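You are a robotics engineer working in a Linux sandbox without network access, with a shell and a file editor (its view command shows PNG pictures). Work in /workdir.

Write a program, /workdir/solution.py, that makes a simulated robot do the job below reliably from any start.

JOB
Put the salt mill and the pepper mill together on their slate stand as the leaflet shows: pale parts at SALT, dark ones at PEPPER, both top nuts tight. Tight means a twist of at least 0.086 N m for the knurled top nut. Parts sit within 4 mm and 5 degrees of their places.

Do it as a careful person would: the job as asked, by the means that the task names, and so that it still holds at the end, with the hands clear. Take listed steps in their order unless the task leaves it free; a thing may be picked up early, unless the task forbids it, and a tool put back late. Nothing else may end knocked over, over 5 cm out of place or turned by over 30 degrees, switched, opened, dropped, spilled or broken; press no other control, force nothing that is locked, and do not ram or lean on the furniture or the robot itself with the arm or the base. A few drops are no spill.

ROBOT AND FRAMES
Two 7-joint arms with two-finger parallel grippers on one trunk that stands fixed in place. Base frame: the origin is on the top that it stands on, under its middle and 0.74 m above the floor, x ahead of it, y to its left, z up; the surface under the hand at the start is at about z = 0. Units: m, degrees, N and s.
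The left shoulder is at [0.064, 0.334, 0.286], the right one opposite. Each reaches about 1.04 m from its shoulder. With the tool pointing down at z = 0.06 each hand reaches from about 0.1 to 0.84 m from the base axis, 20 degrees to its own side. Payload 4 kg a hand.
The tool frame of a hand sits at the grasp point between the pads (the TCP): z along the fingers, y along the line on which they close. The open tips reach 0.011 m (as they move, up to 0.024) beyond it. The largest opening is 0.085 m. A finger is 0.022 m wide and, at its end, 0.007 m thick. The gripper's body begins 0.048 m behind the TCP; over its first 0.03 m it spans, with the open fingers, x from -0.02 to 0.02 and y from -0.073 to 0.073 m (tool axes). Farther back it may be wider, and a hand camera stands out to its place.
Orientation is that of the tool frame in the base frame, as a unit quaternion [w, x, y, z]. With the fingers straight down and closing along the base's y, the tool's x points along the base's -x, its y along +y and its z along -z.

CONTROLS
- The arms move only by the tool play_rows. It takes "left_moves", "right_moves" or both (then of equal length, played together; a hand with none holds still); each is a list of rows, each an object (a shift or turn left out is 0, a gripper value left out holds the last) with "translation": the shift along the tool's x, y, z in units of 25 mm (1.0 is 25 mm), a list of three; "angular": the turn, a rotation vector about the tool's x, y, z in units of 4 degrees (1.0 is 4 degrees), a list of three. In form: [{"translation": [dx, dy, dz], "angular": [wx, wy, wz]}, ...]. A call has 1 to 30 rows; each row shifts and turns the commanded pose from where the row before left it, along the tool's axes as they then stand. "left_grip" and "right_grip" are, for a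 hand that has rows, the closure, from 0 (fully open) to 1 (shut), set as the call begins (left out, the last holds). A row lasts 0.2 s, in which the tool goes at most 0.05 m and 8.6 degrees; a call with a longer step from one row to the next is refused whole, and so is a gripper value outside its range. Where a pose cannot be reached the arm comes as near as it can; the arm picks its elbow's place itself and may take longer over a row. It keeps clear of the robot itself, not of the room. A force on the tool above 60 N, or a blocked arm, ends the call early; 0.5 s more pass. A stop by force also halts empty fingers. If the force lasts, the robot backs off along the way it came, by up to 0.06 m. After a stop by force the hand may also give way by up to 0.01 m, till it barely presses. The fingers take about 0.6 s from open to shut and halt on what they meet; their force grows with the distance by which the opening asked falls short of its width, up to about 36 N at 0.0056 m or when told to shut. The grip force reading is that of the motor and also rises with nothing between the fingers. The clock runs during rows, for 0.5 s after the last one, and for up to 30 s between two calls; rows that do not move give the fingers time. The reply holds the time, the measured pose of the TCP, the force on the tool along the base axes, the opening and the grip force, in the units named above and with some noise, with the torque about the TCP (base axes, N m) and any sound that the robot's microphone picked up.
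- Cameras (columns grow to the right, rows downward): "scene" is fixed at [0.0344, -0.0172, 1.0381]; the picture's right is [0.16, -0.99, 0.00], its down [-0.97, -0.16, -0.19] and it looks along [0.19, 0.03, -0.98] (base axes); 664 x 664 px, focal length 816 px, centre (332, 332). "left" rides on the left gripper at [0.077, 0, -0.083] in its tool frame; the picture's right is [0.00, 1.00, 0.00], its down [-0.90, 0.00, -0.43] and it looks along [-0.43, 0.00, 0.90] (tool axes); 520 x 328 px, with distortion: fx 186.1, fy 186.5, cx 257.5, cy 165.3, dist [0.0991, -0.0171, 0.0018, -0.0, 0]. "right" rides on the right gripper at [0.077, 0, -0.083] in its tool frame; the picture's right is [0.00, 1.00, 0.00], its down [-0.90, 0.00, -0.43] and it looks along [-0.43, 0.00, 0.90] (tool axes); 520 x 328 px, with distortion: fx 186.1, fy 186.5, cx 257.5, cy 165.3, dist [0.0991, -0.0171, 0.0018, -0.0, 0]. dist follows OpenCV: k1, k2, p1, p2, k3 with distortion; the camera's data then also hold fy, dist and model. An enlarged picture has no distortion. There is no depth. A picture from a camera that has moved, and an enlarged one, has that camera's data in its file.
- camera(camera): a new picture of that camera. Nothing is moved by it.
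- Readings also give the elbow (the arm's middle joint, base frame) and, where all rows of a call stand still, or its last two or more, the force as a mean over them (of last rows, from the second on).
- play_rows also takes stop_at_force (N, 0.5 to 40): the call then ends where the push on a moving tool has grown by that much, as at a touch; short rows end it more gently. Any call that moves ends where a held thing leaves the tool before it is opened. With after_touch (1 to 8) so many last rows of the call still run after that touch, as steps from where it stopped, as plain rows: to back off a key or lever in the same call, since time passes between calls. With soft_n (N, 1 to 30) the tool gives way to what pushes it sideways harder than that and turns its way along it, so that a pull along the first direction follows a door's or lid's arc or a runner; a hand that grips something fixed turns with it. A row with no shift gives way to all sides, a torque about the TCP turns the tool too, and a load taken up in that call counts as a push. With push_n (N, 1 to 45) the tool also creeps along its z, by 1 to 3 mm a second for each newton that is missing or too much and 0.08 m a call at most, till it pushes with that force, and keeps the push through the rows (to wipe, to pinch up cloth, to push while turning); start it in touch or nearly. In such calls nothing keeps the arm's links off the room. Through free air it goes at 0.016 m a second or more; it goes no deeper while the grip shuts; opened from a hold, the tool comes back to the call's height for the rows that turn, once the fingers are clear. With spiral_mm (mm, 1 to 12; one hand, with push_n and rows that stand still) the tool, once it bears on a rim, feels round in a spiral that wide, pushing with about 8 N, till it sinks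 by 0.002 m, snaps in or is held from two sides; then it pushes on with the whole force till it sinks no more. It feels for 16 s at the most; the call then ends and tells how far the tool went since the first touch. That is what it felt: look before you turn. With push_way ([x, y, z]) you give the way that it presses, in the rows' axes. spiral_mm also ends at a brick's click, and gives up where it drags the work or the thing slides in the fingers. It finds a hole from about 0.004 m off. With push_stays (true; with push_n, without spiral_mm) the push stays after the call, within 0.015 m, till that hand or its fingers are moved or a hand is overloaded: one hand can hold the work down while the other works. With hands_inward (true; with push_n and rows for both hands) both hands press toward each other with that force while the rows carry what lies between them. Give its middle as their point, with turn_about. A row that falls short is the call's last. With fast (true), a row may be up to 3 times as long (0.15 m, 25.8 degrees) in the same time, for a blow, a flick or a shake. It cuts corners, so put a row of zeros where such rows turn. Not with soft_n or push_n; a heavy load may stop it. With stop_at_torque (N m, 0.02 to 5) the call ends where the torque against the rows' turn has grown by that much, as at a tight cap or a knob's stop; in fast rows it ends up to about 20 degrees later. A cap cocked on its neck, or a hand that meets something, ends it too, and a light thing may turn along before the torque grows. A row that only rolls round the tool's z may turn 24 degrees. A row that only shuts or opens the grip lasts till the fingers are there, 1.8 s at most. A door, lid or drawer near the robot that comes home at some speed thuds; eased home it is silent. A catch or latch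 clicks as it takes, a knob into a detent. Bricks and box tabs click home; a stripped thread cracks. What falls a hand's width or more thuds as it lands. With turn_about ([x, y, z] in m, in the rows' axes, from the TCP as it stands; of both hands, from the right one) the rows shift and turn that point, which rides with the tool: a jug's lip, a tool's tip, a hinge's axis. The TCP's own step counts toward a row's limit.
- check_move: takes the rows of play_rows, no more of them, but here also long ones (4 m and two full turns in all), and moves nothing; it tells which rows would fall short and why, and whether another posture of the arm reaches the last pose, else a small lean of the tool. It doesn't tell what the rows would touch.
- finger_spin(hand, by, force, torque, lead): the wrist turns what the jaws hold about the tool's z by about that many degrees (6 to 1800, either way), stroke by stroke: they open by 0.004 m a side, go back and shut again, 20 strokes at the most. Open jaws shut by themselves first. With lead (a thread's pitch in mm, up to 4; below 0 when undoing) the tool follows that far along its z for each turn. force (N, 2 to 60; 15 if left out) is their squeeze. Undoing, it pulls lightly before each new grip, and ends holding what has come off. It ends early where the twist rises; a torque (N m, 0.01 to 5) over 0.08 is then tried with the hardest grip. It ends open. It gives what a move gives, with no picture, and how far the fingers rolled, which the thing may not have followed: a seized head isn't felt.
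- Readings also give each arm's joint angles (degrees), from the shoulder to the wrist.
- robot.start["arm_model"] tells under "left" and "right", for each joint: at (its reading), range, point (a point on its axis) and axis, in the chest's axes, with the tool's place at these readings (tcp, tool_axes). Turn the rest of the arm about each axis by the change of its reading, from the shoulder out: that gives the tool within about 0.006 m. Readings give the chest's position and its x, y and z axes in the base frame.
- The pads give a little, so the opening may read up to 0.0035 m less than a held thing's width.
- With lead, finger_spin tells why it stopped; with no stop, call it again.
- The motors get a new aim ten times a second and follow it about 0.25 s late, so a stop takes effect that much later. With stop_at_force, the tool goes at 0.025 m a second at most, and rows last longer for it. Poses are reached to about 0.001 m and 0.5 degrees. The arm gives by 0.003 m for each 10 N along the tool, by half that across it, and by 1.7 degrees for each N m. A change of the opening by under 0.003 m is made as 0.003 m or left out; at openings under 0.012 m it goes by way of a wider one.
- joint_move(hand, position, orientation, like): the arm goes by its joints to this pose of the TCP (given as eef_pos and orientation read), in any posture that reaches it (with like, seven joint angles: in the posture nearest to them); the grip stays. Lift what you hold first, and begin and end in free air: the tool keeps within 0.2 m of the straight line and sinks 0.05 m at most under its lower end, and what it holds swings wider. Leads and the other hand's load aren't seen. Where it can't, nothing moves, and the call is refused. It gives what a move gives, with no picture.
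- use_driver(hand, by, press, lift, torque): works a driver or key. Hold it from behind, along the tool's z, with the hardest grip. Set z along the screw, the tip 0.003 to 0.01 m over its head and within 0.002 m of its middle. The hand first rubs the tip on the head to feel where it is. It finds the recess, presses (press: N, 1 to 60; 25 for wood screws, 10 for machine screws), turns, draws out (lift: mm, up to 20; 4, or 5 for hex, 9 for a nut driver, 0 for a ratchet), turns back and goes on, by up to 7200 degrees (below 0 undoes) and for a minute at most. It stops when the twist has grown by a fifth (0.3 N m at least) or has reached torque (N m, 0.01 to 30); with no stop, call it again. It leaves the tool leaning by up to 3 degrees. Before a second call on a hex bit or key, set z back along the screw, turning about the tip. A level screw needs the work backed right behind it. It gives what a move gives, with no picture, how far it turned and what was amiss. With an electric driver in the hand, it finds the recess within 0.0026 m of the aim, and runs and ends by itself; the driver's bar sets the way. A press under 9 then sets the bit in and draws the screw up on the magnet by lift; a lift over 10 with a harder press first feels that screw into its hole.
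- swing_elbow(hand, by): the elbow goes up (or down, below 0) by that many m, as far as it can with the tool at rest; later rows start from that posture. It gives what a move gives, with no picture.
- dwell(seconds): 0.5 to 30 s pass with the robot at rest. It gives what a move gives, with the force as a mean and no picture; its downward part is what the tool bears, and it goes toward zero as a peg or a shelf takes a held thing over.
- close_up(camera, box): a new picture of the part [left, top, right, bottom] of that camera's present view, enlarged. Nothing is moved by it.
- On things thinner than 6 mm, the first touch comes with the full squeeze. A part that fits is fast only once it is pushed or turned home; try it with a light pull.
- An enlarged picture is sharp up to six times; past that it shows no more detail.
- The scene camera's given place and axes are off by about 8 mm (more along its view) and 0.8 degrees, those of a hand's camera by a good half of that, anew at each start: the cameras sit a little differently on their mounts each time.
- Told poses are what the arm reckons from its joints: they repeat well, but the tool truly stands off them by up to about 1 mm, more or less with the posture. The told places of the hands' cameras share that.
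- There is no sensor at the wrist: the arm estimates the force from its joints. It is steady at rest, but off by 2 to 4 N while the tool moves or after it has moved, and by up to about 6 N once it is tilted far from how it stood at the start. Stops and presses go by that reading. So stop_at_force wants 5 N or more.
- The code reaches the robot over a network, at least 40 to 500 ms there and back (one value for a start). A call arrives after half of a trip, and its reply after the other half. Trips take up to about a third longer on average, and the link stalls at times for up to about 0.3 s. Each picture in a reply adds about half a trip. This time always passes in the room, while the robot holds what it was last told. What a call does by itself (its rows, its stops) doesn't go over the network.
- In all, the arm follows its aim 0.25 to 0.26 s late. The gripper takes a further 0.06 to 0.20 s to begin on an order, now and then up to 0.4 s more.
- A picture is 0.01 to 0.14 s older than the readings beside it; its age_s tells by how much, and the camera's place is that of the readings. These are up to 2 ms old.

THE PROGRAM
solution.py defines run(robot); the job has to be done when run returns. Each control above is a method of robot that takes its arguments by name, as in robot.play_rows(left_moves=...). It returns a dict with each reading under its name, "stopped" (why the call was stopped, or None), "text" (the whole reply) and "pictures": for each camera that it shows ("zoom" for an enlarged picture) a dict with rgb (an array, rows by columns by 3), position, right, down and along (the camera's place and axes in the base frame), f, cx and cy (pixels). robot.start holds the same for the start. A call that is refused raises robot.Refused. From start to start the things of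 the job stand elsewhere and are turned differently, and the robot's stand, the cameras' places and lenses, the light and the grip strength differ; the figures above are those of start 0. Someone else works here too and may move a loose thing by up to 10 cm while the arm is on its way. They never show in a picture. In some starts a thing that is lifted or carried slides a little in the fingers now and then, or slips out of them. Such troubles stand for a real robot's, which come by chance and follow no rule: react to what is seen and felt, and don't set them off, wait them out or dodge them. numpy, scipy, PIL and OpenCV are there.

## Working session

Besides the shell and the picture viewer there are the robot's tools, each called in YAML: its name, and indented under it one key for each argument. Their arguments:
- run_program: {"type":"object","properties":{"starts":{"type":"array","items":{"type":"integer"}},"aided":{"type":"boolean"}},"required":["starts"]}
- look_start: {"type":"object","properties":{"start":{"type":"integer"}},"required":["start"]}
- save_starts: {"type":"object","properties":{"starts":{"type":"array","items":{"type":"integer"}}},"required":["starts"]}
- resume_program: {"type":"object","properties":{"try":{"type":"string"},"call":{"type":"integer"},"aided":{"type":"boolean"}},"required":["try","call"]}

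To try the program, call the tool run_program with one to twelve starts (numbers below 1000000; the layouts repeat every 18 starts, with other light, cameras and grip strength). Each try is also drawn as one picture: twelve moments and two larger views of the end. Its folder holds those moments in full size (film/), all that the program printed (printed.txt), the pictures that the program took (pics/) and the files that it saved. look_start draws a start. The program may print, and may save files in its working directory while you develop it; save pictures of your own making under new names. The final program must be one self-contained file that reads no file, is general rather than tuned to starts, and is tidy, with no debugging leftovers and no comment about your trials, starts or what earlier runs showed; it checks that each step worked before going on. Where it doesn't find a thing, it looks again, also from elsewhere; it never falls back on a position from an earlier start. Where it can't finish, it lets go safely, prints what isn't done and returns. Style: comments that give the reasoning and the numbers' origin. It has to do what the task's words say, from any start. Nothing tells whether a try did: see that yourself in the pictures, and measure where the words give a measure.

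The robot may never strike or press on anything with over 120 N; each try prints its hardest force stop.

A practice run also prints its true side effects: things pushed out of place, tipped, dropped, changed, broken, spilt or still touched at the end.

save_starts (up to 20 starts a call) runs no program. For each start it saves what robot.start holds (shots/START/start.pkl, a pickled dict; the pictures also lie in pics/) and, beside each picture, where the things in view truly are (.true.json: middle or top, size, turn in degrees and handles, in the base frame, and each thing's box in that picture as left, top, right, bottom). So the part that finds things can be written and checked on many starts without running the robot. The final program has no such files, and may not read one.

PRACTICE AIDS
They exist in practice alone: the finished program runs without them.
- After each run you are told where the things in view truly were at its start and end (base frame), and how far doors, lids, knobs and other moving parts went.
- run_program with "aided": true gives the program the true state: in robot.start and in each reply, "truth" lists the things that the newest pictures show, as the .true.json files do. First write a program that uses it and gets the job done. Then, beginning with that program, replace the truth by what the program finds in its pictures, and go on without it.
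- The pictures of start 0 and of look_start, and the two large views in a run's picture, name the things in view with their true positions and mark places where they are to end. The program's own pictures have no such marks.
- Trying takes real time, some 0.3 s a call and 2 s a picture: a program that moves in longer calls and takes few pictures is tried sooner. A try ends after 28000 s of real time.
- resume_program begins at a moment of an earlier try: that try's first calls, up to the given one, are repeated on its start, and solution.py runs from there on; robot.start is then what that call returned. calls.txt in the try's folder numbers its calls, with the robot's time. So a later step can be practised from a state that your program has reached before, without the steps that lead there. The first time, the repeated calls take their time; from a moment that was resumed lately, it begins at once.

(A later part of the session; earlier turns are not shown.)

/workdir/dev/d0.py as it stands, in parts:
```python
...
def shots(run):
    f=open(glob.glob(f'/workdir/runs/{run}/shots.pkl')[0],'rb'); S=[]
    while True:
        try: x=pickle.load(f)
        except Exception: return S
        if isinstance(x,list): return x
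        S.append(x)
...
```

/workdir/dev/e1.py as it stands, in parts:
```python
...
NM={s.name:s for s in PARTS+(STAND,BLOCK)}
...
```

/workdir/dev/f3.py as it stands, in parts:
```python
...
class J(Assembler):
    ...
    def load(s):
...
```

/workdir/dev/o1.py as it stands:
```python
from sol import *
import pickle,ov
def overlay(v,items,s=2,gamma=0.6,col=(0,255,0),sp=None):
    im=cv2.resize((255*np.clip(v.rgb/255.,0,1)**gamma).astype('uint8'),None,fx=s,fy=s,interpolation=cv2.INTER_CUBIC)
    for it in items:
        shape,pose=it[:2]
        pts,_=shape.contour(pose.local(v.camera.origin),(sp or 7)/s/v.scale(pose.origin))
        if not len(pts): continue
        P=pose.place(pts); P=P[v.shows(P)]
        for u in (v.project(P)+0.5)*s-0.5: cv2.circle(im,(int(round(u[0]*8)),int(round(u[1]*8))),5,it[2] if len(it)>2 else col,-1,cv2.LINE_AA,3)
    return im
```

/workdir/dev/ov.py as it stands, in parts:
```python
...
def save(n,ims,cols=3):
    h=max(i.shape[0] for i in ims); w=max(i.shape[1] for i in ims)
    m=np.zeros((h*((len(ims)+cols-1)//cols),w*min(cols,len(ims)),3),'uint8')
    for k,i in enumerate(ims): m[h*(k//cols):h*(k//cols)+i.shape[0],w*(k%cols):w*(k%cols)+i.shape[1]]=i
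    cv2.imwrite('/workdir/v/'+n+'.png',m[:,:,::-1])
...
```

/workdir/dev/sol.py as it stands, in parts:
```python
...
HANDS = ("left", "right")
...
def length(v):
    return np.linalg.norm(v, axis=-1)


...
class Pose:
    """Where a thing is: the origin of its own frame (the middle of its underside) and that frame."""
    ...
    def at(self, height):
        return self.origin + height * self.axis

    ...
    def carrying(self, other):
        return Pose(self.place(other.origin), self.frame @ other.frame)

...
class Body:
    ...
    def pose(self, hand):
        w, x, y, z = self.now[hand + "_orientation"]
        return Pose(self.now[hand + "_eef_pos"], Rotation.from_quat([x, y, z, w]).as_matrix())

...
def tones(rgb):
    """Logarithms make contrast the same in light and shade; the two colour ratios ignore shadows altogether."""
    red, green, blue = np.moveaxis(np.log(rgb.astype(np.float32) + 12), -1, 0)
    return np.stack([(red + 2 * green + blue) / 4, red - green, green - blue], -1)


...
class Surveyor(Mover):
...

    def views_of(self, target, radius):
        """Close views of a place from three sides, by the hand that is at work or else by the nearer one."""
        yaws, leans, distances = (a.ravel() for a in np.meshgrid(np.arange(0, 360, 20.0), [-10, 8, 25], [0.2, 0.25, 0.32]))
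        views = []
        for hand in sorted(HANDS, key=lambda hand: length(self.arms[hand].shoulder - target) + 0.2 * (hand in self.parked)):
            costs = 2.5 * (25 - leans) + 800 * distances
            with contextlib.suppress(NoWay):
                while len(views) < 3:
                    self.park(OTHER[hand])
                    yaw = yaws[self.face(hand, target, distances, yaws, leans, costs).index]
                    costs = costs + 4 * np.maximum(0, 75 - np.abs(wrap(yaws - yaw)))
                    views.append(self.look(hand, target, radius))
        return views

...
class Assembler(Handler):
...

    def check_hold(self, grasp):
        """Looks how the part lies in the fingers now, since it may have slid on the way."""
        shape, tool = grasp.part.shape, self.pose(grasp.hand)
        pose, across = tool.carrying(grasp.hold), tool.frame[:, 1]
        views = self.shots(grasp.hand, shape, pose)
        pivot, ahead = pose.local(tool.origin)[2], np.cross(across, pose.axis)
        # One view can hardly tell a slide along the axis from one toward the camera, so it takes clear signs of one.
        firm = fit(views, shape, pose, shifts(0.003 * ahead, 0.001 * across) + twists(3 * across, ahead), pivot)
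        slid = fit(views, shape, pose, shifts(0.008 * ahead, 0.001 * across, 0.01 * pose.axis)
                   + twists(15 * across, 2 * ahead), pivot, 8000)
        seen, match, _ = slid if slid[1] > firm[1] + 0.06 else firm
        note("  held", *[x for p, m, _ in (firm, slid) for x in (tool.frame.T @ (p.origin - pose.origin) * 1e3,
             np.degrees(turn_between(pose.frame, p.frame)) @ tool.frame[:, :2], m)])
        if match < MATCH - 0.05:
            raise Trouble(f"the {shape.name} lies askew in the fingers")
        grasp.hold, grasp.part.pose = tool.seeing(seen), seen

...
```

```bash
cd /workdir/runs; grep -vE "^still|^found|^camera|  foot|  socket|home\?" 024_start24/notes.txt | cut -c1-190 | sed -n '20,230p'
```

```text
  down [-0.74, 0.94] 7.42 [0.2, 0.3, -1.0] True
  down [0.74, -0.94] 7.32 [-0.2, 1.8, 0.4] True
  down [-1.19, -0.17] 7.23 [0.4, 0.3, -0.2] True
  down [1.19, 0.17] 7.42 [1.2, 1.1, 0.5] True
  held [0.41, 0.29, 0.0] [-0.18, 0.17] 0.65 [0.21, 0.33, 0.47] [-0.24, -0.07] 0.65
  down [0.0, 0.0] 0.52 [-0.4, -0.8, -0.7] True
inspect spindle [-0.51, -0.28, 0.12] 0.6 [(0, 0.61), (0, 0.6), (10, 0.23), (43, 0.16), (13, 0.16)]
DONE spindle salt 453.2
grasp spindle left 0 None False 118.14
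pick spindle left [0.26, 0.19, 0.14] 0.64 1.0
  grip 5.9 5.8 [-0.2, 0.18, -0.48]
  held [0.24, -0.18, -0.0] [-0.0, -0.04] 0.43 [0.22, -0.18, 0.08] [0.0, -0.01] 0.43
TROUBLE 489.2 the spindle lies askew in the fingers
likely head [14.87, -61.23, 26.42] 99.91 0.43
inspect head [2.35, -4.42, -2.63] 0.2 [(82, 0.32), (89, 0.25), (5, 0.22), (65, 0.22), (109, 0.18)]
likely head [407.15, -392.66, 29.12] 67.38 0.42
inspect head [-2.76, 0.75, -3.54] 0.41 [(61, 0.42), (66, 0.34), (58, 0.31), (137, 0.3), (98, 0.25)]
likely head [109.25, -501.1, 32.63] 41.14 0.36
inspect head [0.06, 0.39, 0.01] 0.09 [(108, 0.43), (88, 0.38), (81, 0.38), (121, 0.21), (87, 0.2)]
likely head [81.86, -499.48, 32.09] 41.5 0.35
REFUSED [-77.5, -32.4, -74.7, 127.5, 27.6, 58.8, -31.4] [-108.5, -47.22, -79.77, 133.03, 54.99, 72.06, -28.72] joint_move was refused: it found no way there; nothing moved
REFUSED [-108.8, -49.2, -78.2, 132.7, 53.9, 70.2, -26.8] [-139.76, -62.36, -84.98, 138.31, 82.07, 85.43, -25.7] joint_move was refused: it found no way there; nothing moved
inspect head [1.93, -3.3, 0.09] 0.11 [(81, 0.39), (88, 0.36), (108, 0.35), (81, 0.2), (74, 0.2)]
likely spindle [310.86, -280.74, 69.73] 0.11 0.69
inspect spindle [0.28, 0.04, -0.12] 0.8 [(0, 0.8), (3, 0.68), (9, 0.59), (11, 0.56), (16, 0.52)]
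grasp spindle right 0 None False 118.14
pick spindle right [-0.21, -0.24, -0.37] 0.86 1.0
  grip 5.9 5.8 [0.12, -0.09, -0.13]
  held [-0.29, -0.07, 0.0] [0.02, 0.05] 0.8 [-0.86, -0.02, 0.96] [-0.05, -0.9] 0.81
  down [0.0, 0.0] 0.3 [0.0, 0.8, 0.4] True
inspect spindle [0.15, 0.23, 0.67] 0.82 [(0, 0.82), (0, 0.82), (3, 0.67), (19, 0.26), (14, 0.24)]
DONE spindle pepper 729.2
grasp grinding ring right -25 None False 27.78
pick grinding ring right [2.02, -0.62, 0.39] 0.97 1.0
  grip 0.0 37.0 [0.12, 0.16, 0.23]
TROUBLE 744.8 the grinding ring is not in the fingers
likely head [545.47, -494.12, 31.5] 71.92 0.64
inspect head [-0.83, -2.49, 0.81] 0.26 [(85, 0.33), (68, 0.31), (101, 0.31), (108, 0.3), (29, 0.23)]
likely head [391.66, -389.43, 38.03] 64.42 0.45
inspect head [-1.85, 0.19, -2.11] 0.24 [(129, 0.37), (67, 0.29), (93, 0.22), (82, 0.2), (50, 0.19)]
likely head [398.24, 267.95, 19.04] 4.54 0.33
inspect head [-0.72, 1.79, 0.5] 0.24 [(0, 0.24), (1, 0.23), (129, 0.09), (27, 0.09), (139, 0.07)]
likely head [549.61, -226.04, 32.6] 88.17 0.31
inspect head [1.11, 1.36, -1.2] 0.1 [(78, 0.25), (64, 0.23), (120, 0.21), (106, 0.18), (85, 0.17)]
likely grinding ring [-29.98, -128.22, 7.42] 0.38 0.85
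inspect grinding ring [0.55, -0.11, -0.07] 0.93 [(0, 0.93), (0, 0.93), (89, 0.31), (37, 0.27), (73, 0.24)]
grasp grinding ring right -25 None False 27.78
pick grinding ring right [0.43, 0.16, -0.36] 0.98 1.0
  grip 36.4 37.0 [0.03, -0.03, 0.33]
  held [-0.59, -0.13, -0.27] [-0.0, 0.36] 0.94 [-0.43, -0.13, -0.45] [-0.05, 0.45] 0.94
  down [0.0, 0.0] 0.89 [2.8, 1.5, 3.3] False
inspect grinding ring [-0.73, -0.13, 0.11] 0.92 [(0, 0.92), (0, 0.92), (49, 0.43), (106, 0.29), (72, 0.27)]
DONE grinding ring salt 987.5
grasp grinding ring left -25 None False 27.78
pick grinding ring left [0.72, -0.35, 0.14] 0.59 1.0
  grip 36.4 37.0 [0.17, -0.04, -0.42]
  held [-0.53, 0.1, -0.25] [-0.22, -0.05] 0.79 [-0.98, 0.15, 0.27] [-0.36, -0.53] 0.79
  down [0.0, 0.0] 1.1 [-0.9, 0.7, 0.1] True
inspect grinding ring [-0.01, 0.33, 0.03] 0.67 [(0, 0.67), (1, 0.63), (93, 0.2), (69, 0.2), (43, 0.16)]
DONE grinding ring pepper 1044.4
grasp barrel left -10 None False 97.15
pick barrel left [0.21, 0.33, 0.14] 0.76 1.0
  grip 51.7 52.5 [-0.37, 0.26, -0.09]
  held [-0.18, -0.48, -0.03] [0.3, 0.18] 0.68 [-0.36, -0.47, 0.56] [0.33, 0.35] 0.7
  down [0.0, 0.0] 25.6 [0.7, -2.2, -3.1] True
  down [0.31, 1.16] 0.6 [-0.1, -0.9, 0.9] True
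inspect barrel [-0.74, -1.21, -0.28] 0.76 [(0, 0.76), (0, 0.76), (179, 0.24), (176, 0.24), (8, 0.22)]
DONE barrel salt 1107.2
grasp barrel right -50 90 False 90.27
pick barrel right [0.65, -0.07, 0.39] 0.9 1.0
  grip 50.0 52.5 [-0.09, -0.25, 0.34]
STAGED barrel 90 [409.59, -200.3, 29.78] 1140.5
likely barrel [1.17, -334.51, 45.92] 122.55 0.7
inspect barrel [1.49, -1.67, -2.32] 0.2 [(56, 0.32), (124, 0.31), (96, 0.22), (64, 0.18), (144, 0.17)]
likely barrel [409.7, -200.25, 26.61] 91.06 0.58
inspect barrel [-0.84, -0.09, 0.43] 0.8 [(92, 0.8), (91, 0.8), (88, 0.52), (108, 0.26), (65, 0.23)]
likely head [574.7, -469.5, 24.84] 110.3 0.61
inspect head [-0.95, -0.72, -3.2] 0.1 [(53, 0.39), (89, 0.37), (123, 0.26), (108, 0.25), (81, 0.23)]
likely head [-29.69, -358.99, 28.16] 89.87 0.51
inspect head [-2.28, 4.77, -0.57] 0.1 [(55, 0.3), (84, 0.29), (90, 0.28), (60, 0.27), (125, 0.22)]
likely head [-35.82, 292.82, 22.84] 131.16 0.46
inspect head [2.01, -0.32, 0.21] 0.01 [(111, 0.12), (111, 0.12), (132, 0.08), (69, 0.07), (69, 0.06)]
likely head [417.01, -503.92, 31.43] 61.9 0.42
inspect head [0.87, 4.31, -3.61] 0.24 [(95, 0.38), (56, 0.35), (126, 0.28), (90, 0.27), (76, 0.25)]
grasp barrel right -45 None False 62.77
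pick barrel right [0.82, 0.62, 0.0] 0.68 0.93
  grip 47.5 47.84 [-0.26, 0.32, -0.48]
  held [0.41, -0.06, 0.41] [-0.06, 0.41] 0.78 [0.62, -0.15, -0.09] [0.0, 0.2] 0.85
  down [0.0, 0.0] -0.55 [-0.3, 0.1, -0.8] False
inspect barrel [-0.49, 0.24, 0.7] 0.78 [(0, 0.78), (0, 0.78), (174, 0.4), (178, 0.32), (8, 0.3)]
DONE barrel pepper 1415.7
STAGE failed drive plate 120 no staging grasp
grasp drive plate left 0 None False 27.63
pick drive plate left [0.68, -0.02, 0.14] 0.92 1.0
  grip 36.0 36.8 [0.37, 0.39, 0.74]
TROUBLE 1437.4 stopped in row 5 (left hand): the held thing left the tool; the commanded pose is now the measured one
likely head [211.83, 60.09, 52.13] 66.45 0.59
inspect head [-3.8, 2.07, -4.73] 0.22 [(114, 0.3), (52, 0.28), (75, 0.25), (129, 0.25), (90, 0.24)]
likely head [242.44, -62.49, 50.84] 105.38 0.54
inspect head [1.86, 3.58, -1.99] 0.22 [(39, 0.34), (42, 0.31), (106, 0.23), (124, 0.23), (145, 0.22)]
likely head [555.84, -502.77, 28.52] 71.94 0.43
inspect head [-0.32, -6.71, 0.99] 0.31 [(68, 0.32), (102, 0.29), (91, 0.26), (110, 0.26), (55, 0.24)]
likely head [532.06, -512.73, 26.42] 40.56 0.4
inspect head [-0.38, 5.56, -2.46] 0.28 [(53, 0.48), (53, 0.48), (98, 0.35), (71, 0.32), (86, 0.25)]
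likely drive plate [467.7, 8.39, 4.56] 3.13 0.74
inspect drive plate [-0.55, -1.09, 1.24] 0.9 [(0, 0.9), (0, 0.9), (180, 0.54), (150, 0.31), (134, 0.19)]
grasp drive plate left 0 None False 27.63
pick drive plate left [-0.39, 0.54, 0.23] 0.9 1.0
  grip 36.7 36.8 [-0.17, 0.18, -0.06]
  held [-0.17, 0.01, -0.0] [-0.17, -0.21] 0.78 [-0.38, 0.05, 0.25] [-0.28, -0.46] 0.79
  tip [0.19, 0.25, -0.0] 0.75 [1.05, 1.47, 117.46]
  down [0.0, 0.0] 0.7 [-0.3, 1.0, 0.9] True
inspect drive plate [-0.94, -0.61, -0.07] 0.61 [(1, 0.63), (179, 0.38), (15, 0.3), (166, 0.21), (37, 0.19)]
DONE drive plate salt 1654.6
grasp drive plate right -10 None False 29.09
pick drive plate right [1.05, -0.27, 0.39] 0.96 1.0
  grip 35.6 36.8 [-0.1, -0.13, -0.38]
  held [-0.41, -0.21, -0.07] [0.07, -0.19] 0.96 [-0.33, -0.21, -0.15] [0.11, -0.09] 0.96
  tip [-0.77, -1.04, -0.01] 0.99 [0.02, 1.1, 117.53]
  down [0.0, 0.0] 0.8 [-0.1, 1.6, 0.6] True
inspect drive plate [-0.17, -0.63, -0.52] 0.92 [(1, 0.92), (179, 0.56), (180, 0.56), (14, 0.44), (26, 0.28)]
DONE drive plate pepper 1708.1
grasp head right -10 None False 25.15
pick head right [0.82, 0.14, 0.39] 0.98 1.0
  grip 55.6 56.35 [0.09, -0.27, 0.36]
  held [0.36, -0.03, 0.06] [-0.2, -0.28] 0.86 [0.91, -0.05, -0.33] [-0.21, -0.2] 0.92
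  tip [0.0, 0.0, 0.0] 0.0 [1.05, 1.47, 117.46]
  down [0.0, 0.0] 0.59 [-0.6, 0.9, 1.0] True
inspect head [-0.01, -0.03, 0.61] 0.88 [(0, 0.89), (0, 0.88), (19, 0.63), (31, 0.35), (43, 0.24)]
DONE head salt 1758.5
STAGE failed head 120 no head was found
likely head [-42.4, 378.04, 25.63] 121.91 0.66
inspect head [-0.34, 0.61, 0.51] 0.01 [(102, 0.17), (102, 0.1), (102, 0.06), (27, 0.03), (39, 0.03)]
likely head [276.55, -516.38, 29.24] 60.03 0.52
inspect head [1.63, -1.34, -0.21] 0.28 [(103, 0.32), (60, 0.31), (68, 0.28), (103, 0.26), (145, 0.19)]
likely head [266.59, 66.21, 41.53] 92.58 0.37
inspect head [-2.66, -2.76, -1.28] 0.57 [(100, 0.41), (58, 0.29), (81, 0.28), (110, 0.28), (92, 0.25)]
grasp head left -45 None True 25.62
  grip 55.3 56.35 [1.39, 0.07, 1.42]
  held [-1.05, -0.56, -1.05] [0.05, -0.2] 0.08 [-12.73, 0.69, 1.15] [-0.38, -6.27] 0.16
TROUBLE 1949.7 the head lies askew in the fingers
labels 4.92 4.06
likely head [143.24, 7.3, 27.18] 3.16 0.72
inspect head [-0.17, 0.13, 1.43] 0.77 [(6, 0.75), (16, 0.69), (178, 0.57), (42, 0.55), (59, 0.55)]
grasp head left 0 None False 23.51
pick head left [0.01, 0.01, 0.0] 0.83 1.0
  grip 56.0 56.35 [0.31, 0.15, 0.51]
  held [0.72, 0.3, -0.01] [-0.1, 1.95] 0.65 [-2.15, 0.41, 0.38] [-0.9, -9.5] 0.74
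  tip [0.3, -0.32, -0.0] 0.72 [0.02, 1.1, 117.53]
  down [0.0, 0.0] 58.11 [1.3, -1.2, 0.7] True
  down [1.0, -0.67] 57.91 [1.0, 0.6, 0.3] True
  down [-1.0, 0.67] 47.92 [1.1, -0.3, 2.5] True
  down [1.08, 0.53] 47.8 [0.2, -0.1, -0.1] True
  down [-1.08, -0.53] 47.81 [0.8, 1.0, -1.0] True
  down [0.08, 1.2] 47.71 [-0.3, -0.4, -0.4] True
  down [-0.08, -1.2] 47.81 [-0.4, 0.1, 0.0] True
  held [-0.66, 0.21, -0.12] [-0.22, -1.68] 0.69 [-1.0, 0.39, -0.36] [-1.0, -3.46] 0.71
  tip [0.0, 0.0, 0.0] 0.0 [0.02, 1.1, 117.53]
  down [0.0, 0.0] 57.06 [1.2, 0.2, 0.3] True
  down [1.83, -1.22] 57.25 [-0.8, -0.5, 0.0] True
  down [-1.83, 1.22] 40.45 [2.4, -0.6, -2.2] True
  down [1.97, 0.98] 43.56 [-0.2, -1.4, -2.9] True
  down [-1.97, -0.98] 40.76 [2.3, 1.0, -1.7] True
  down [0.14, 2.2] 41.16 [-0.9, 0.6, 0.9] True
  down [-0.14, -2.2] 42.26 [1.9, 0.4, 0.1] True
  held [-0.63, 0.21, -0.15] [-0.13, -2.47] 0.62 [-0.15, -0.06, -1.03] [-0.27, -2.49] 0.74
  tip [0.0, 0.0, 0.0] 0.0 [0.02, 1.1, 117.53]
  down [0.0, 0.0] 57.75 [-0.5, 0.5, -1.1] True
  down [2.49, -1.68] 58.2 [0.0, 1.0, -1.7] True
  down [-2.49, 1.68] 43.12 [0.7, -1.1, -0.4] True
  down [2.7, 1.31] 46.32 [1.8, 1.3, 0.2] True
  down [-2.7, -1.31] 46.93 [0.3, -1.3, -1.8] True
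  down [0.21, 2.99] 39.21 [-0.2, -0.9, -2.4] True
  down [-0.21, -2.99] 16.33 [2.0, -0.1, -0.3] True
TROUBLE 2336.3 the head does not go onto its seat
likely head [189.65, -219.96, 28.3] 5.3 0.73
inspect head [0.7, 0.75, -0.73] 0.78 [(7, 0.77), (16, 0.67), (178, 0.62), (178, 0.62), (43, 0.55)]
grasp head right -20 None False 26.12
pick head right [-0.08, 0.5, 0.0] 0.75 1.0
  grip 56.3 56.35 [0.35, -0.59, 0.31]
  held [-1.15, -0.02, -0.45] [-0.1, -2.84] 0.75 [-3.81, -0.08, -1.68] [0.36, -13.86] 0.85
  tip [0.0, 0.0, 0.0] 0.0 [0.02, 1.1, 117.53]
  down [0.0, 0.0] 57.72 [-0.1, 0.4, 0.2] True
  down [-0.67, -0.99] 57.92 [-0.2, 0.7, -0.5] True
  down [0.67, 0.99] 57.74 [-1.0, 0.8, -0.2] True
  down [0.52, -1.08] 57.72 [0.7, 0.9, -0.2] True
  down [-0.52, 1.08] 57.62 [0.7, 0.2, -0.1] True
  down [1.2, -0.09] 57.83 [0.6, 1.0, -0.2] True
  down [-1.2, 0.09] 57.82 [-0.6, 1.4, -0.1] True
  held [-0.08, 0.17, -0.06] [0.14, -1.02] 0.56 [-0.04, 0.18, -0.73] [-0.03, -2.05] 0.55
  tip [0.0, 0.0, 0.0] 0.0 [0.02, 1.1, 117.53]
  down [0.0, 0.0] 57.25 [-0.3, -0.1, 1.6] True
  down [0.42, -2.16] 57.47 [-0.5, 1.0, 0.5] True
  down [-0.42, 2.16] 47.35 [0.2, 1.0, 0.8] True
  down [2.08, -0.71] 47.37 [-0.2, 0.2, -0.4] True
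  down [-2.08, 0.71] 42.26 [-1.5, 0.9, 1.0] True
  down [1.66, 1.44] 40.95 [-0.7, 0.1, -0.7] True
  down [-1.66, -1.44] 40.45 [-1.3, 0.5, -1.6] True
  held [-0.06, -0.4, -0.04] [-0.18, 0.47] 0.58 [-1.75, -0.44, -3.41] [0.22, -10.26] 0.6
  tip [0.0, 0.0, 0.0] 0.0 [0.02, 1.1, 117.53]
  down [0.0, 0.0] 57.15 [-2.0, 0.8, 0.4] True
  down [-0.21, -2.99] 57.44 [0.7, 0.9, 0.3] True
  down [0.21, 2.99] 16.05 [-0.4, 1.0, 0.8] True
  down [2.49, -1.68] 16.15 [-0.7, 0.3, 2.1] True
  down [-2.49, 1.68] 16.04 [1.0, 0.5, -0.3] True
  down [2.7, 1.31] 16.14 [-0.5, 0.2, 0.0] True
  down [-2.7, -1.31] 16.14 [-0.2, 2.1, -0.2] True
TROUBLE 2550.0 the head does not go onto its seat
likely head [348.24, -240.89, 26.51] 2.48 0.83
inspect head [0.6, -0.75, 1.17] 0.8 [(8, 0.82), (13, 0.68), (178, 0.65), (58, 0.62), (38, 0.6)]
grasp head right 0 None False 23.51
```

```bash
cd /workdir/dev; head -22 ../runs/024_start24/notes.txt | cut -c1-170; grep -n "^found" ../runs/024_start24/notes.txt | head -14; cat e1.py e3.py; python3 e1.py 024_start24 > /tmp/l.txt; grep -n "" /tmp/l.txt | head -5; grep -E "0\.39[0-9]* +0\.26|0\.4 +0\.27" /tmp/l.txt | head
```

```text
PLAN {('spindle', 'salt'): [], ('barrel', 'pepper'): [90], ('drive plate', 'salt'): [120], ('head', 'pepper'): [120], ('top nut', 'salt'): [90], ('top nut', 'pepper'): [9
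camera right 4 4 [-2.65, -0.92, 9.06] [0.21, 0.6, 0.4] [248.27, 9.78, 0.96]
camera left 4 4 [-7.2, 2.57, 7.75] [-0.27, 0.05, -0.02] [248.09, 10.57, -0.65]
labels 5.0 4.13
leaflet [521.23, 3.46, 0.0] 2.8 0.78
block [372.48, 10.06, 0.0] 0.1 0.81
found barrel [227.69, 298.26, 0.0] 0.8
found barrel [410.44, -198.67, 0.0] 0.73
found head [118.9, -101.36, 0.0] 0.82
found head [398.12, 268.64, 0.0] 0.29
found spindle [418.88, 139.78, 0.0] 0.67
found spindle [70.43, 87.54, 0.0] 0.61
found grinding ring [106.93, 19.79, 0.0] 0.73
found grinding ring [40.19, -162.07, 0.0] 0.86
found drive plate [465.25, 7.73, 0.0] 0.86
found drive plate [222.98, -198.39, 0.0] 0.59
found top nut [328.03, 298.72, 0.0] 0.67
found top nut [319.19, -123.34, 0.0] 0.71
likely head [-34.27, -69.35, 23.45] 132.4 0.56
inspect head [1.82, 1.94, 0.7] 0.21 [(131, 0.23), (91, 0.13), (49, 0.12), (48, 0.12), (114, 0.12)]
likely head [435.83, -431.03, 30.86] 87.15 0.55
inspect head [-1.61, -2.98, -5.85] 0.13 [(71, 0.26), (71, 0.25), (99, 0.16), (4, 0.15), (52, 0.13)]
7:found barrel [227.69, 298.26, 0.0] 0.8
8:found barrel [410.44, -198.67, 0.0] 0.73
9:found head [118.9, -101.36, 0.0] 0.82
10:found head [398.12, 268.64, 0.0] 0.29
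11:found spindle [418.88, 139.78, 0.0] 0.67
12:found spindle [70.43, 87.54, 0.0] 0.61
13:found grinding ring [106.93, 19.79, 0.0] 0.73
14:found grinding ring [40.19, -162.07, 0.0] 0.86
15:found drive plate [465.25, 7.73, 0.0] 0.86
16:found drive plate [222.98, -198.39, 0.0] 0.59
17:found top nut [328.03, 298.72, 0.0] 0.67
18:found top nut [319.19, -123.34, 0.0] 0.71
from d0 import *
import sys
NM={s.name:s for s in PARTS+(STAND,BLOCK)}
def things(d): return [(NM[n],Pose(*p),m) for n,p,m,_ in d['things']]
def show(S,idx,name='m',cols=3,s=1,only=None):
    ims=[]
    for i in idx:
        d=S[i]; v=view(d); it=[(a,b) for a,b,m in things(d) if only is None or a in only]
        im=overlay(v,it,s,sp=9); cv2.putText(im,f"{i} {d['tag']} {d['hand']}",(4,14),0,0.5,(255,255,0)); ims.append(im)
    ov.save(name,ims,cols)
if __name__=='__main__':
    S=shots(sys.argv[1])
    if len(sys.argv)==2: print(' '.join(f"{i}:{d['tag'][:6]}" for i,d in enumerate(S)))
    else: show(S,list(map(int,sys.argv[2:])))
from e1 import *
import fake,sol
sol.LOG[0]=sys.stdout
def restore(run,i,S=None,cls=Assembler):
    S=S or shots(run); d=S[i]; n=int(run.split('start')[1])
    r=fake.Fake(n if n<18 else n%18); r.now.update(d['now']); r.now['stopped']=None
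    j=cls(r); j.now=r.now
    for h in HANDS: j.aim[h]=r.aim[h]=j.pose(h)
    for n_,p,m,sh in d['things']:
        t=Thing(NM[n_],Pose(*p),sh); t.mill=m
        if n_=='stand': j.stand=t
        if n_=='block': j.block=t
        if NM[n_] in PARTS: j.add_part([],t.shape,t.pose); j.things[-1]=t
        else: j.things.append(t)
    j.stands={h:Pose(*p) for h,p in d['stands'].items()}; j.sockets=dict(zip(MILLS,SOCKETS))
    for l in open(f'/workdir/runs/{run}/notes.txt'):
        if l.startswith('leaflet'):
            a,b=l[8:].split(']'); j.leaflet=Thing(LEAFLET,Pose(np.array(eval(a+']'))/1e3).spun(float(b.split()[0]))); break
    for h in HANDS: j.errors[h]=[x['err'] for x in S[:i+1] if x['hand']==h][-1]
    j.fence(); return j,S
if __name__=='__main__':
  for run,i,rd in (('018_start0',104,6),('018_start14',103,6)):
    j,S=restore(run,i); j.fence(True); hop=j.hop
    def hop2(h,q,g):
        q0=j.joints(h)
        for s in (0.33,0.66,1):
            qq=q0+(q-q0)*s; t,f,p,_=j.arms[h].forward(qq); print(qq.round(),'elbow',p[0,3],'wrist',p[0,5],'tcp',t[0])
        print(); return hop(h,q,g)
    j.hop=hop2
    yaws, leans, distances = (a.ravel() for a in np.meshgrid(np.arange(0, 360, 30.0), [-12, 0, 15], [0.39, 0.45]))
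    target=np.array([.05,.3,.02]); costs = np.abs(wrap(yaws - azimuth(target) - 135 * rd)) / 1.5 + np.abs(leans + 5) + 600 * distances
    print(run,j.sides); j.face('left',target,distances,yaws,leans,costs)
1:0:overvi 1:overvi 2:overvi 3:overvi 4:overvi 5:overvi 6:overvi 7:overvi 8:overvi 9:overvi 10:overvi 11:overvi 12:learn_ 13:learn_ 14:learn_ 15:learn_ 16:learn_ 17:learn_ 18:learn_ 19:learn_ 20:views_ 21:views_ 22:views_ 23:views_ 24:views_ 25:views_ 26:views_ 27:views_ 28:views_ 29:views_ 30:views_ 31:views_ 32:learn_ 33:learn_ 34:learn_ 35:learn_ 36:learn_ 37:learn_ 38:learn_ 39:learn_ 40:locate 41:locate 42:check_ 43:square 44:square 45:square 46:square 47:check_ 48:check_ 49:sight 50:square 51:square 52:check_ 53:check_ 54:sight 55:views_ 56:views_ 57:views_ 58:locate 59:locate 60:check_ 61:square 62:square 63:check_ 64:check_ 65:overvi 66:overvi 67:overvi 68:overvi 69:overvi 70:overvi 71:overvi 72:overvi 73:overvi 74:overvi 75:overvi 76:overvi 77:views_ 78:views_ 79:views_ 80:views_ 81:views_ 82:views_ 83:views_ 84:views_ 85:views_ 86:views_ 87:views_ 88:views_ 89:views_ 90:views_ 91:views_ 92:locate 93:locate 94:check_ 95:square 96:square 97:check_ 98:check_ 99:sight 100:views_ 101:views_ 102:views_ 103:locate 104:check_ 105:overvi 106:overvi 107:overvi 108:overvi 109:overvi 110:overvi 111:overvi 112:overvi 113:overvi 114:overvi 115:overvi 116:overvi 117:views_ 118:views_ 119:views_ 120:views_ 121:views_ 122:views_ 123:views_ 124:views_ 125:views_ 126:views_ 127:views_ 128:views_ 129:views_ 130:views_ 131:views_ 132:locate 133:check_ 134:check_ 135:views_ 136:views_ 137:views_ 138:locate 139:check_ 140:check_ 141:views_ 142:views_ 143:views_ 144:locate 145:check_ 146:check_ 147:views_ 148:views_ 149:views_ 150:locate 151:check_ 152:overvi 153:overvi 154:overvi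 155:overvi 156:overvi 157:overvi 158:overvi 159:overvi 160:overvi 161:overvi 162:overvi 163:overvi 164:views_ 165:views_ 166:views_ 167:views_ 168:views_ 169:views_ 170:views_ 171:views_ 172:views_ 173:views_ 174:views_ 175:views_ 176:views_ 177:views_ 178:views_ 179:views_ 180:views_ 181:views_ 182:locate 183:check_ 184:check_ 185:views_ 186:views_ 187:views_ 188:locate 189:check_ 190:overvi 191:overvi 192:overvi 193:overvi 194:overvi 195:overvi 196:overvi 197:overvi 198:overvi 199:overvi 200:overvi 201:overvi 202:views_ 203:views_ 204:views_ 205:views_ 206:views_ 207:views_ 208:views_ 209:views_ 210:views_ 211:views_ 212:views_ 213:views_ 214:views_ 215:views_ 216:views_ 217:locate 218:check_ 219:check_ 220:sight 221:views_ 222:views_ 223:views_ 224:locate 225:check_ 226:check_ 227:sight 228:views_ 229:views_ 230:views_ 231:locate 232:check_ 233:check_ 234:sight 235:views_ 236:views_ 237:views_ 238:overvi 239:overvi 240:overvi 241:overvi 242:overvi 243:overvi 244:overvi 245:overvi 246:overvi 247:overvi 248:overvi 249:overvi 250:views_ 251:views_ 252:views_ 253:views_ 254:views_ 255:views_ 256:views_ 257:views_ 258:views_ 259:check_ 260:check_ 261:overvi 262:overvi 263:overvi 264:overvi 265:overvi 266:overvi 267:overvi 268:overvi 269:overvi 270:overvi 271:overvi 272:overvi 273:learn_ 274:learn_ 275:learn_ 276:learn_ 277:learn_ 278:learn_ 279:learn_ 280:learn_ 281:views_ 282:views_ 283:views_ 284:learn_ 285:learn_ 286:learn_ 287:learn_ 288:learn_ 289:learn_ 290:learn_ 291:locate 292:check_ 293:check_ 294:sight 295:check_ 296:sight 297:check_ 298:sight 299:overvi 300:overvi 301:overvi 302:overvi 303:overvi 304:overvi 305:overvi 306:overvi 307:overvi 308:overvi 309:overvi 310:overvi 311:views_ 312:views_ 313:views_ 314:locate 315:check_ 316:check_ 317:sight 318:check_ 319:sight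 320:check_ 321:sight 322:overvi 323:overvi 324:overvi 325:overvi 326:overvi 327:overvi 328:overvi 329:overvi 330:overvi 331:overvi 332:overvi 333:overvi 334:views_ 335:views_ 336:views_ 337:locate 338:check_ 339:check_ 340:sight 341:check_ 342:sight 343:check_ 344:sight 345:overvi 346:overvi 347:overvi 348:overvi 349:overvi 350:overvi 351:overvi 352:overvi 353:overvi 354:overvi 355:overvi 356:overvi 357:views_ 358:views_ 359:views_ 360:locate 361:check_ 362:check_ 363:sight 364:views_ 365:views_ 366:views_ 367:locate 368:overvi 369:overvi 370:overvi 371:overvi 372:overvi 373:overvi 374:overvi 375:overvi 376:overvi 377:overvi 378:overvi 379:overvi 380:locate 381:check_ 382:check_ 383:sight 384:views_ 385:views_ 386:views_ 387:overvi 388:overvi 389:overvi 390:overvi 391:overvi 392:overvi 393:overvi 394:overvi 395:overvi 396:overvi 397:overvi 398:overvi 399:views_ 400:views_ 401:views_ 402:views_ 403:views_ 404:views_ 405:views_ 406:views_ 407:views_ 408:views_ 409:views_ 410:views_ 411:locate 412:check_ 413:views_ 414:views_ 415:views_ 416:locate 417:check_ 418:check_ 419:sight 420:views_ 421:views_ 422:views_ 423:overvi 424:overvi 425:overvi 426:overvi 427:overvi 428:overvi 429:overvi 430:overvi 431:overvi 432:overvi 433:overvi 434:overvi 435:views_ 436:views_ 437:views_ 438:locate 439:check_ 440:overvi 441:overvi 442:overvi 443:overvi 444:overvi 445:overvi 446:overvi 447:overvi 448:overvi 449:overvi 450:overvi 451:overvi 452:views_ 453:views_ 454:views_ 455:views_ 456:views_ 457:views_ 458:views_ 459:views_ 460:views_ 461:locate 462:overvi 463:overvi 464:overvi 465:overvi 466:overvi 467:overvi 468:overvi 469:overvi 470:overvi 471:overvi 472:overvi 473:overvi 474:locate 475:check_ 476:check_ 477:sight 478:views_ 479:views_ 480:views_ 481:overvi 482:overvi 483:overvi 484:overvi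 485:overvi 486:overvi 487:overvi 488:overvi 489:overvi 490:overvi 491:overvi 492:overvi 493:views_ 494:views_ 495:views_ 496:locate 497:check_ 498:views_ 499:views_ 500:views_ 501:locate 502:check_ 503:views_ 504:views_ 505:views_ 506:locate 507:check_ 508:views_ 509:views_ 510:views_ 511:locate 512:check_ 513:views_ 514:views_ 515:views_ 516:locate 517:check_ 518:views_ 519:views_ 520:views_ 521:locate 522:check_ 523:views_ 524:views_ 525:views_ 526:locate 527:check_ 528:check_ 529:overvi 530:overvi 531:overvi 532:overvi 533:overvi 534:overvi 535:overvi 536:overvi 537:overvi 538:overvi 539:overvi 540:overvi 541:views_ 542:views_ 543:views_ 544:locate 545:check_ 546:overvi 547:overvi 548:overvi 549:overvi 550:overvi 551:overvi 552:overvi 553:overvi 554:overvi 555:overvi 556:overvi 557:overvi 558:learn_ 559:learn_ 560:learn_ 561:learn_ 562:learn_ 563:learn_ 564:learn_ 565:learn_ 566:views_ 567:views_ 568:views_ 569:views_ 570:views_ 571:views_ 572:views_ 573:views_ 574:views_ 575:views_ 576:views_ 577:views_ 578:learn_ 579:learn_ 580:learn_ 581:learn_ 582:learn_ 583:learn_ 584:locate
```

```bash
cd /workdir/dev; cat d0.py | head -40; python3 - <<'EOF'
from e1 import *
S=shots('024_start24')
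ims=[S[i]['pic']['rgb'] for i in (0,123,124,125,63,47)]
ov.save('m',[np.ascontiguousarray(i) for i in ims],3)
print([i.shape for i in ims])
EOF
```

```text
from sol import *
import pickle,ov,json,glob
from o1 import overlay
np.set_printoptions(precision=2,suppress=True,linewidth=200)
SH={'spindle':SPINDLE,'ring':RING,'barrel':BARREL,'plate':PLATE,'head':HEAD,'nut':NUT}
def shots(run):
    f=open(glob.glob(f'/workdir/runs/{run}/shots.pkl')[0],'rb'); S=[]
    while True:
        try: x=pickle.load(f)
        except Exception: return S
        if isinstance(x,list): return x
        S.append(x)
def view(d,err=None):
    v=View(d['pic'],Pose(*d['told']),d['err'] if err is None else err,d['target']); v.screen=(np.frombuffer(__import__('zlib').decompress(d['screen']),'float16').reshape(v.screen.shape) if isinstance(d['screen'],bytes) else d['screen']).astype('float32'); v.hand=d['hand']; v.tag=d['tag']; v.rgb=d['pic']['rgb']; return v
def truth(n):
    T={(t['name'],tuple(t['centre'])):t for f in glob.glob(f'/workdir/shots/{n%18}/pics/*.true.json') for t in json.load(open(f))['things']}
    return list(T.values())
if __name__=='__main__':
    S=shots('016_start0'); V=[view(d) for d in S if d['tag']=='over']
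    print([v.size for v in V],[round(v.scale(d['target'])) for v,d in zip(V,S)])
    ims=[]
    for v in V:
        im=(255*(v.rgb/255.)**0.7).astype('uint8'); im[np.isfinite(v.screen)]//=2; ims.append(im)
    ov.save('m',ims,3)
[(327, 520, 3), (327, 520, 3), (327, 520, 3), (327, 520, 3), (327, 520, 3), (327, 520, 3)]
```

View /workdir/v/m.png

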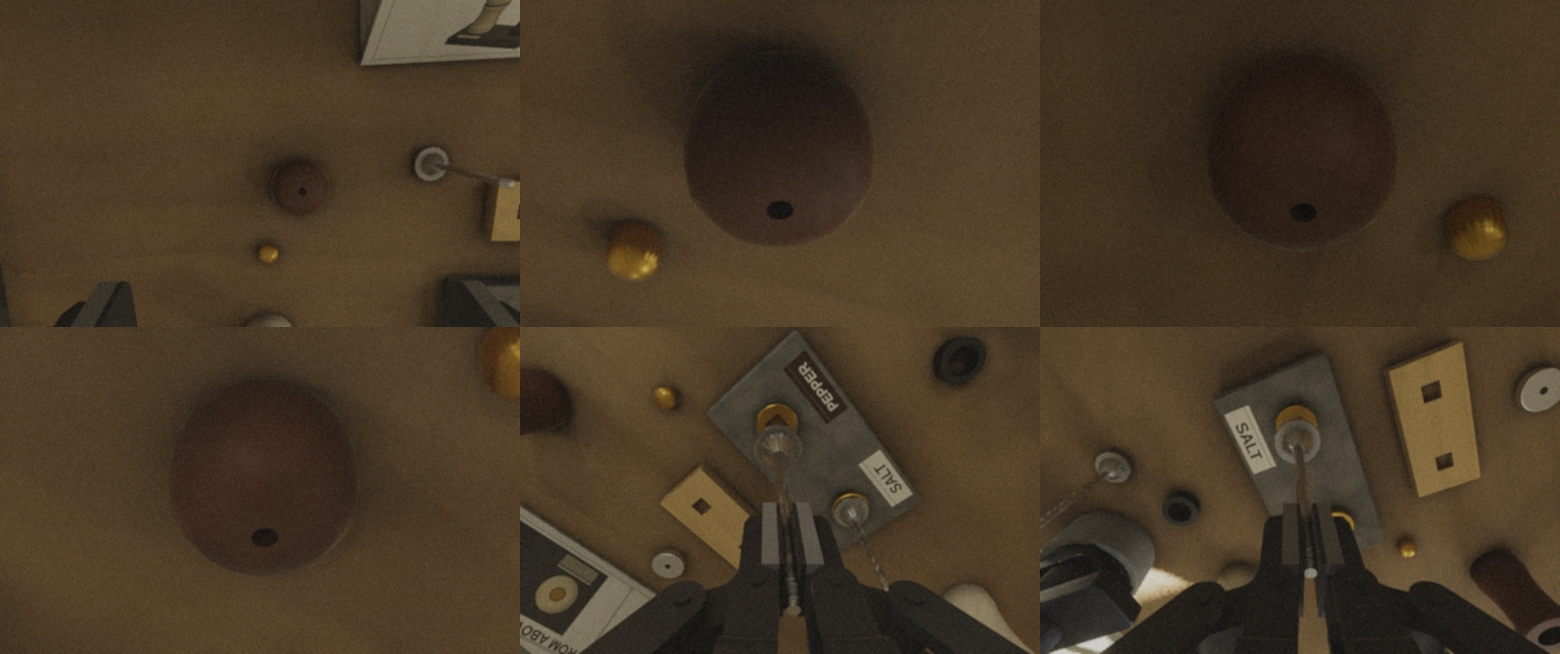

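```bash
cd /workdir/dev; ls ../runs/*/shots.pkl | wc -l; du -sh ../runs | cut -f1; df -h /workdir | tail -1; python3 - <<'EOF'
from d0 import *
import os
def first(run,n):
    f=open(f'/workdir/runs/{run}/shots.pkl','rb'); S=[]
    for _ in range(n):
        try: x=pickle.load(f)
        except Exception: break
        if isinstance(x,list): return x[:n]
        S.append(x)
    return S
seen=set()
for p in sorted(glob.glob('/workdir/runs/0[12]*/shots.pkl'))[::-1]:
    run=p.split('/')[3]; n=int(run.split('start')[1])
    if n in seen: continue
    seen.add(n); S=first(run,12); o=[]
    for h in HANDS:
        g=[];m=[]
        for d in S:
            if d['hand']!=h: continue
            sm=cv2.GaussianBlur(tones(d['pic']['rgb']),(0,0),0.9)
            sl=[cv2.Sobel(sm,cv2.CV_32F,*w)/8 for w in((1,0),(0,1))]
            g.append(np.median(np.hypot(*sl),(0,1))); m.append(np.median(d['pic']['rgb']))
        o+=[(np.median(g,0)*1e3).round(1),np.median(m)]
    print(run,*o)
EOF
```

```text
44
4.0G
/dev/vda        252G  5.4G   76G   7% /
024_start30 [5.3 2.3 3.4] 73.0 [5.1 1.9 2.7] 96.5
024_start27 [7.3 3.6 5.1] 69.0 [8.  3.5 4.9] 91.0
024_start26 [4.6 1.8 2.7] 85.5 [9.7 4.7 7. ] 98.0
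024_start24 [13.4  6.9 10.1] 60.5 [5.4 2.2 3.3] 96.0
024_start21 [5.4 2.1 3. ] 86.5 [9.4 4.5 6.4] 105.0
024_start20 [5.5 2.4 3.4] 83.5 [6.2 2.5 3.7] 76.5
023_start5 [5.6 2.5 3.6] 86.5 [5.3 2.  3. ] 93.5
023_start19 [5.2 2.3 3.5] 85.0 [10.4  4.9  7.1] 94.0
023_start17 [4.7 1.9 2.7] 92.0 [5.9 2.5 3.8] 105.5
023_start13 [5.4 2.3 3.3] 87.5 [6.1 2.3 3.4] 85.0
023_start11 [4.9 2.  2.9] 81.5 [10.7  5.1  7. ] 88.5
023_start10 [9.5 4.9 7. ] 81.5 [5.5 2.  3. ] 87.5
022_start7 [6.8 3.1 4.6] 85.5 [5.6 2.1 3.2] 92.5
022_start4 [5.1 2.  2.9] 92.5 [10.7  5.2  7.5] 84.0
022_start15 [6.2 3.  4.2] 75.5 [5.7 2.  3. ] 84.0
022_start14 [9.8 5.  6.9] 79.0 [6.3 2.6 3.7] 90.5
022_start0 [6.2 2.7 3.9] 110.0 [7.9 3.4 4.7] 92.5
018_start9 [6.3 2.9 4.1] 83.0 [5.5 2.  2.9] 91.5
018_start2 [4.7 1.9 2.8] 86.5 [5.9 2.2 3.3] 86.0
018_start16 [9.7 4.6 6.4] 86.0 [5.6 2.4 3.3] 113.0
017_start1 [7.4 3.4 5.1] 87.0 [5.4 2.1 3.1] 93.0
016_start8 [6.6 3.1 4.5] 81.5 [9.  4.4 6.2] 97.5
016_start6 [9.8 5.  7.2] 80.0 [8.1 3.9 5.5] 98.0
016_start3 [8.  3.7 5.2] 90.5 [6.3 2.5 3.7] 83.0Traceback (most recent call last):
  File "<stdin>", line 19, in <module>
TypeError: tuple indices must be integers or slices, not str
```

```bash
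cd /workdir/dev; cat > b1.py <<'EOF'
"collect benchmark cases: (kind, run, shape, pose, [shot dicts], solids)"
from e1 import *
import pickle,re
C=[]
runs=[p.split('/')[3] for p in sorted(glob.glob('/workdir/runs/02[234]*/shots.pkl'))]
for run in runs:
    S=shots(run); n=int(run.split('start')[1]); end=len(S)
    if run=='024_start24': end=258
    def slim(d): return {k:d[k] for k in('pic','told','err','target','screen','hand','tag')}
    i=0
    while i<end-3:
        d=S[i]
        if d['tag']=='views_of':
            k=i
            while k<len(S)-1 and S[k]['tag']=='views_of' and np.allclose(S[k]['target'],d['target']) and k<i+3: k+=1
            n0,p0,_,_=d['things'][-1]; others=d['things'][:-1]
            new=[t for t in S[k]['things'][:len(S[k]['things'])-(S[k]['tag']=='views_of')] if t[0]==n0 and length(Pose(*t[1]).at(NM[n0].height/2)-d['target'])<0.025 and not any(np.allclose(t[1][0],o[1][0]) for o in others)]
            kind='pos' if new else 'neg'
            if run=='024_start24' and i==123: kind,new='pos',[(n0,(np.array([.398,.2686,0]),np.eye(3)))]
            if run=='024_start24' and i==256: kind,new='neg',[]
            C.append(dict(kind=kind,run=run,i=i,shape=n0,pose=new[0][1] if new else p0,shots=[slim(x) for x in S[i:k]],others=others,stand=d['stands']))
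            i=k; continue
        if d['tag'] in('check_hold',) and d['grasp']:
            k=i+1+(d['grasp'][0]=='spindle'); w,x,y,z=d['now'][d['hand']+'_orientation']
            p=Pose(d['now'][d['hand']+'_eef_pos'],Rotation.from_quat([x,y,z,w]).as_matrix()).carrying(Pose(*d['grasp'][2]))
            C.append(dict(kind='held',run=run,i=i,shape=d['grasp'][0],pose=(p.origin,p.frame),shots=[slim(x) for x in S[i:k]],others=[])); i=k; continue
        i+=1
    # first overview, with the errors learnt
    L=[x for x in S[:60] if x['tag']=='locate'][0]
    errs={h:[x['err'] for x in S[:S.index(L) if 0 else [id(y) for y in S].index(id(L))] if x['hand']==h][-1] for h in HANDS}
    V=[{**slim(x),'err':errs[x['hand']]} for x in S[:20]]
    C.append(dict(kind='over',run=run,shots=V,things=L['things']+([('head',(np.array([.398,.2686,0]),np.eye(3)),None,0)] if run=='024_start24' else [])))
import collections; print(collections.Counter(c['kind'] for c in C))
pickle.dump(C,open('bench.pkl','wb'))
EOF
python3 b1.py; ls -la bench.pkl
```

```text
Counter({'pos': 201, 'held': 188, 'neg': 46, 'over': 18})
-rw-r--r-- 1 agent agent 680690093 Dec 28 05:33 bench.pkl
```

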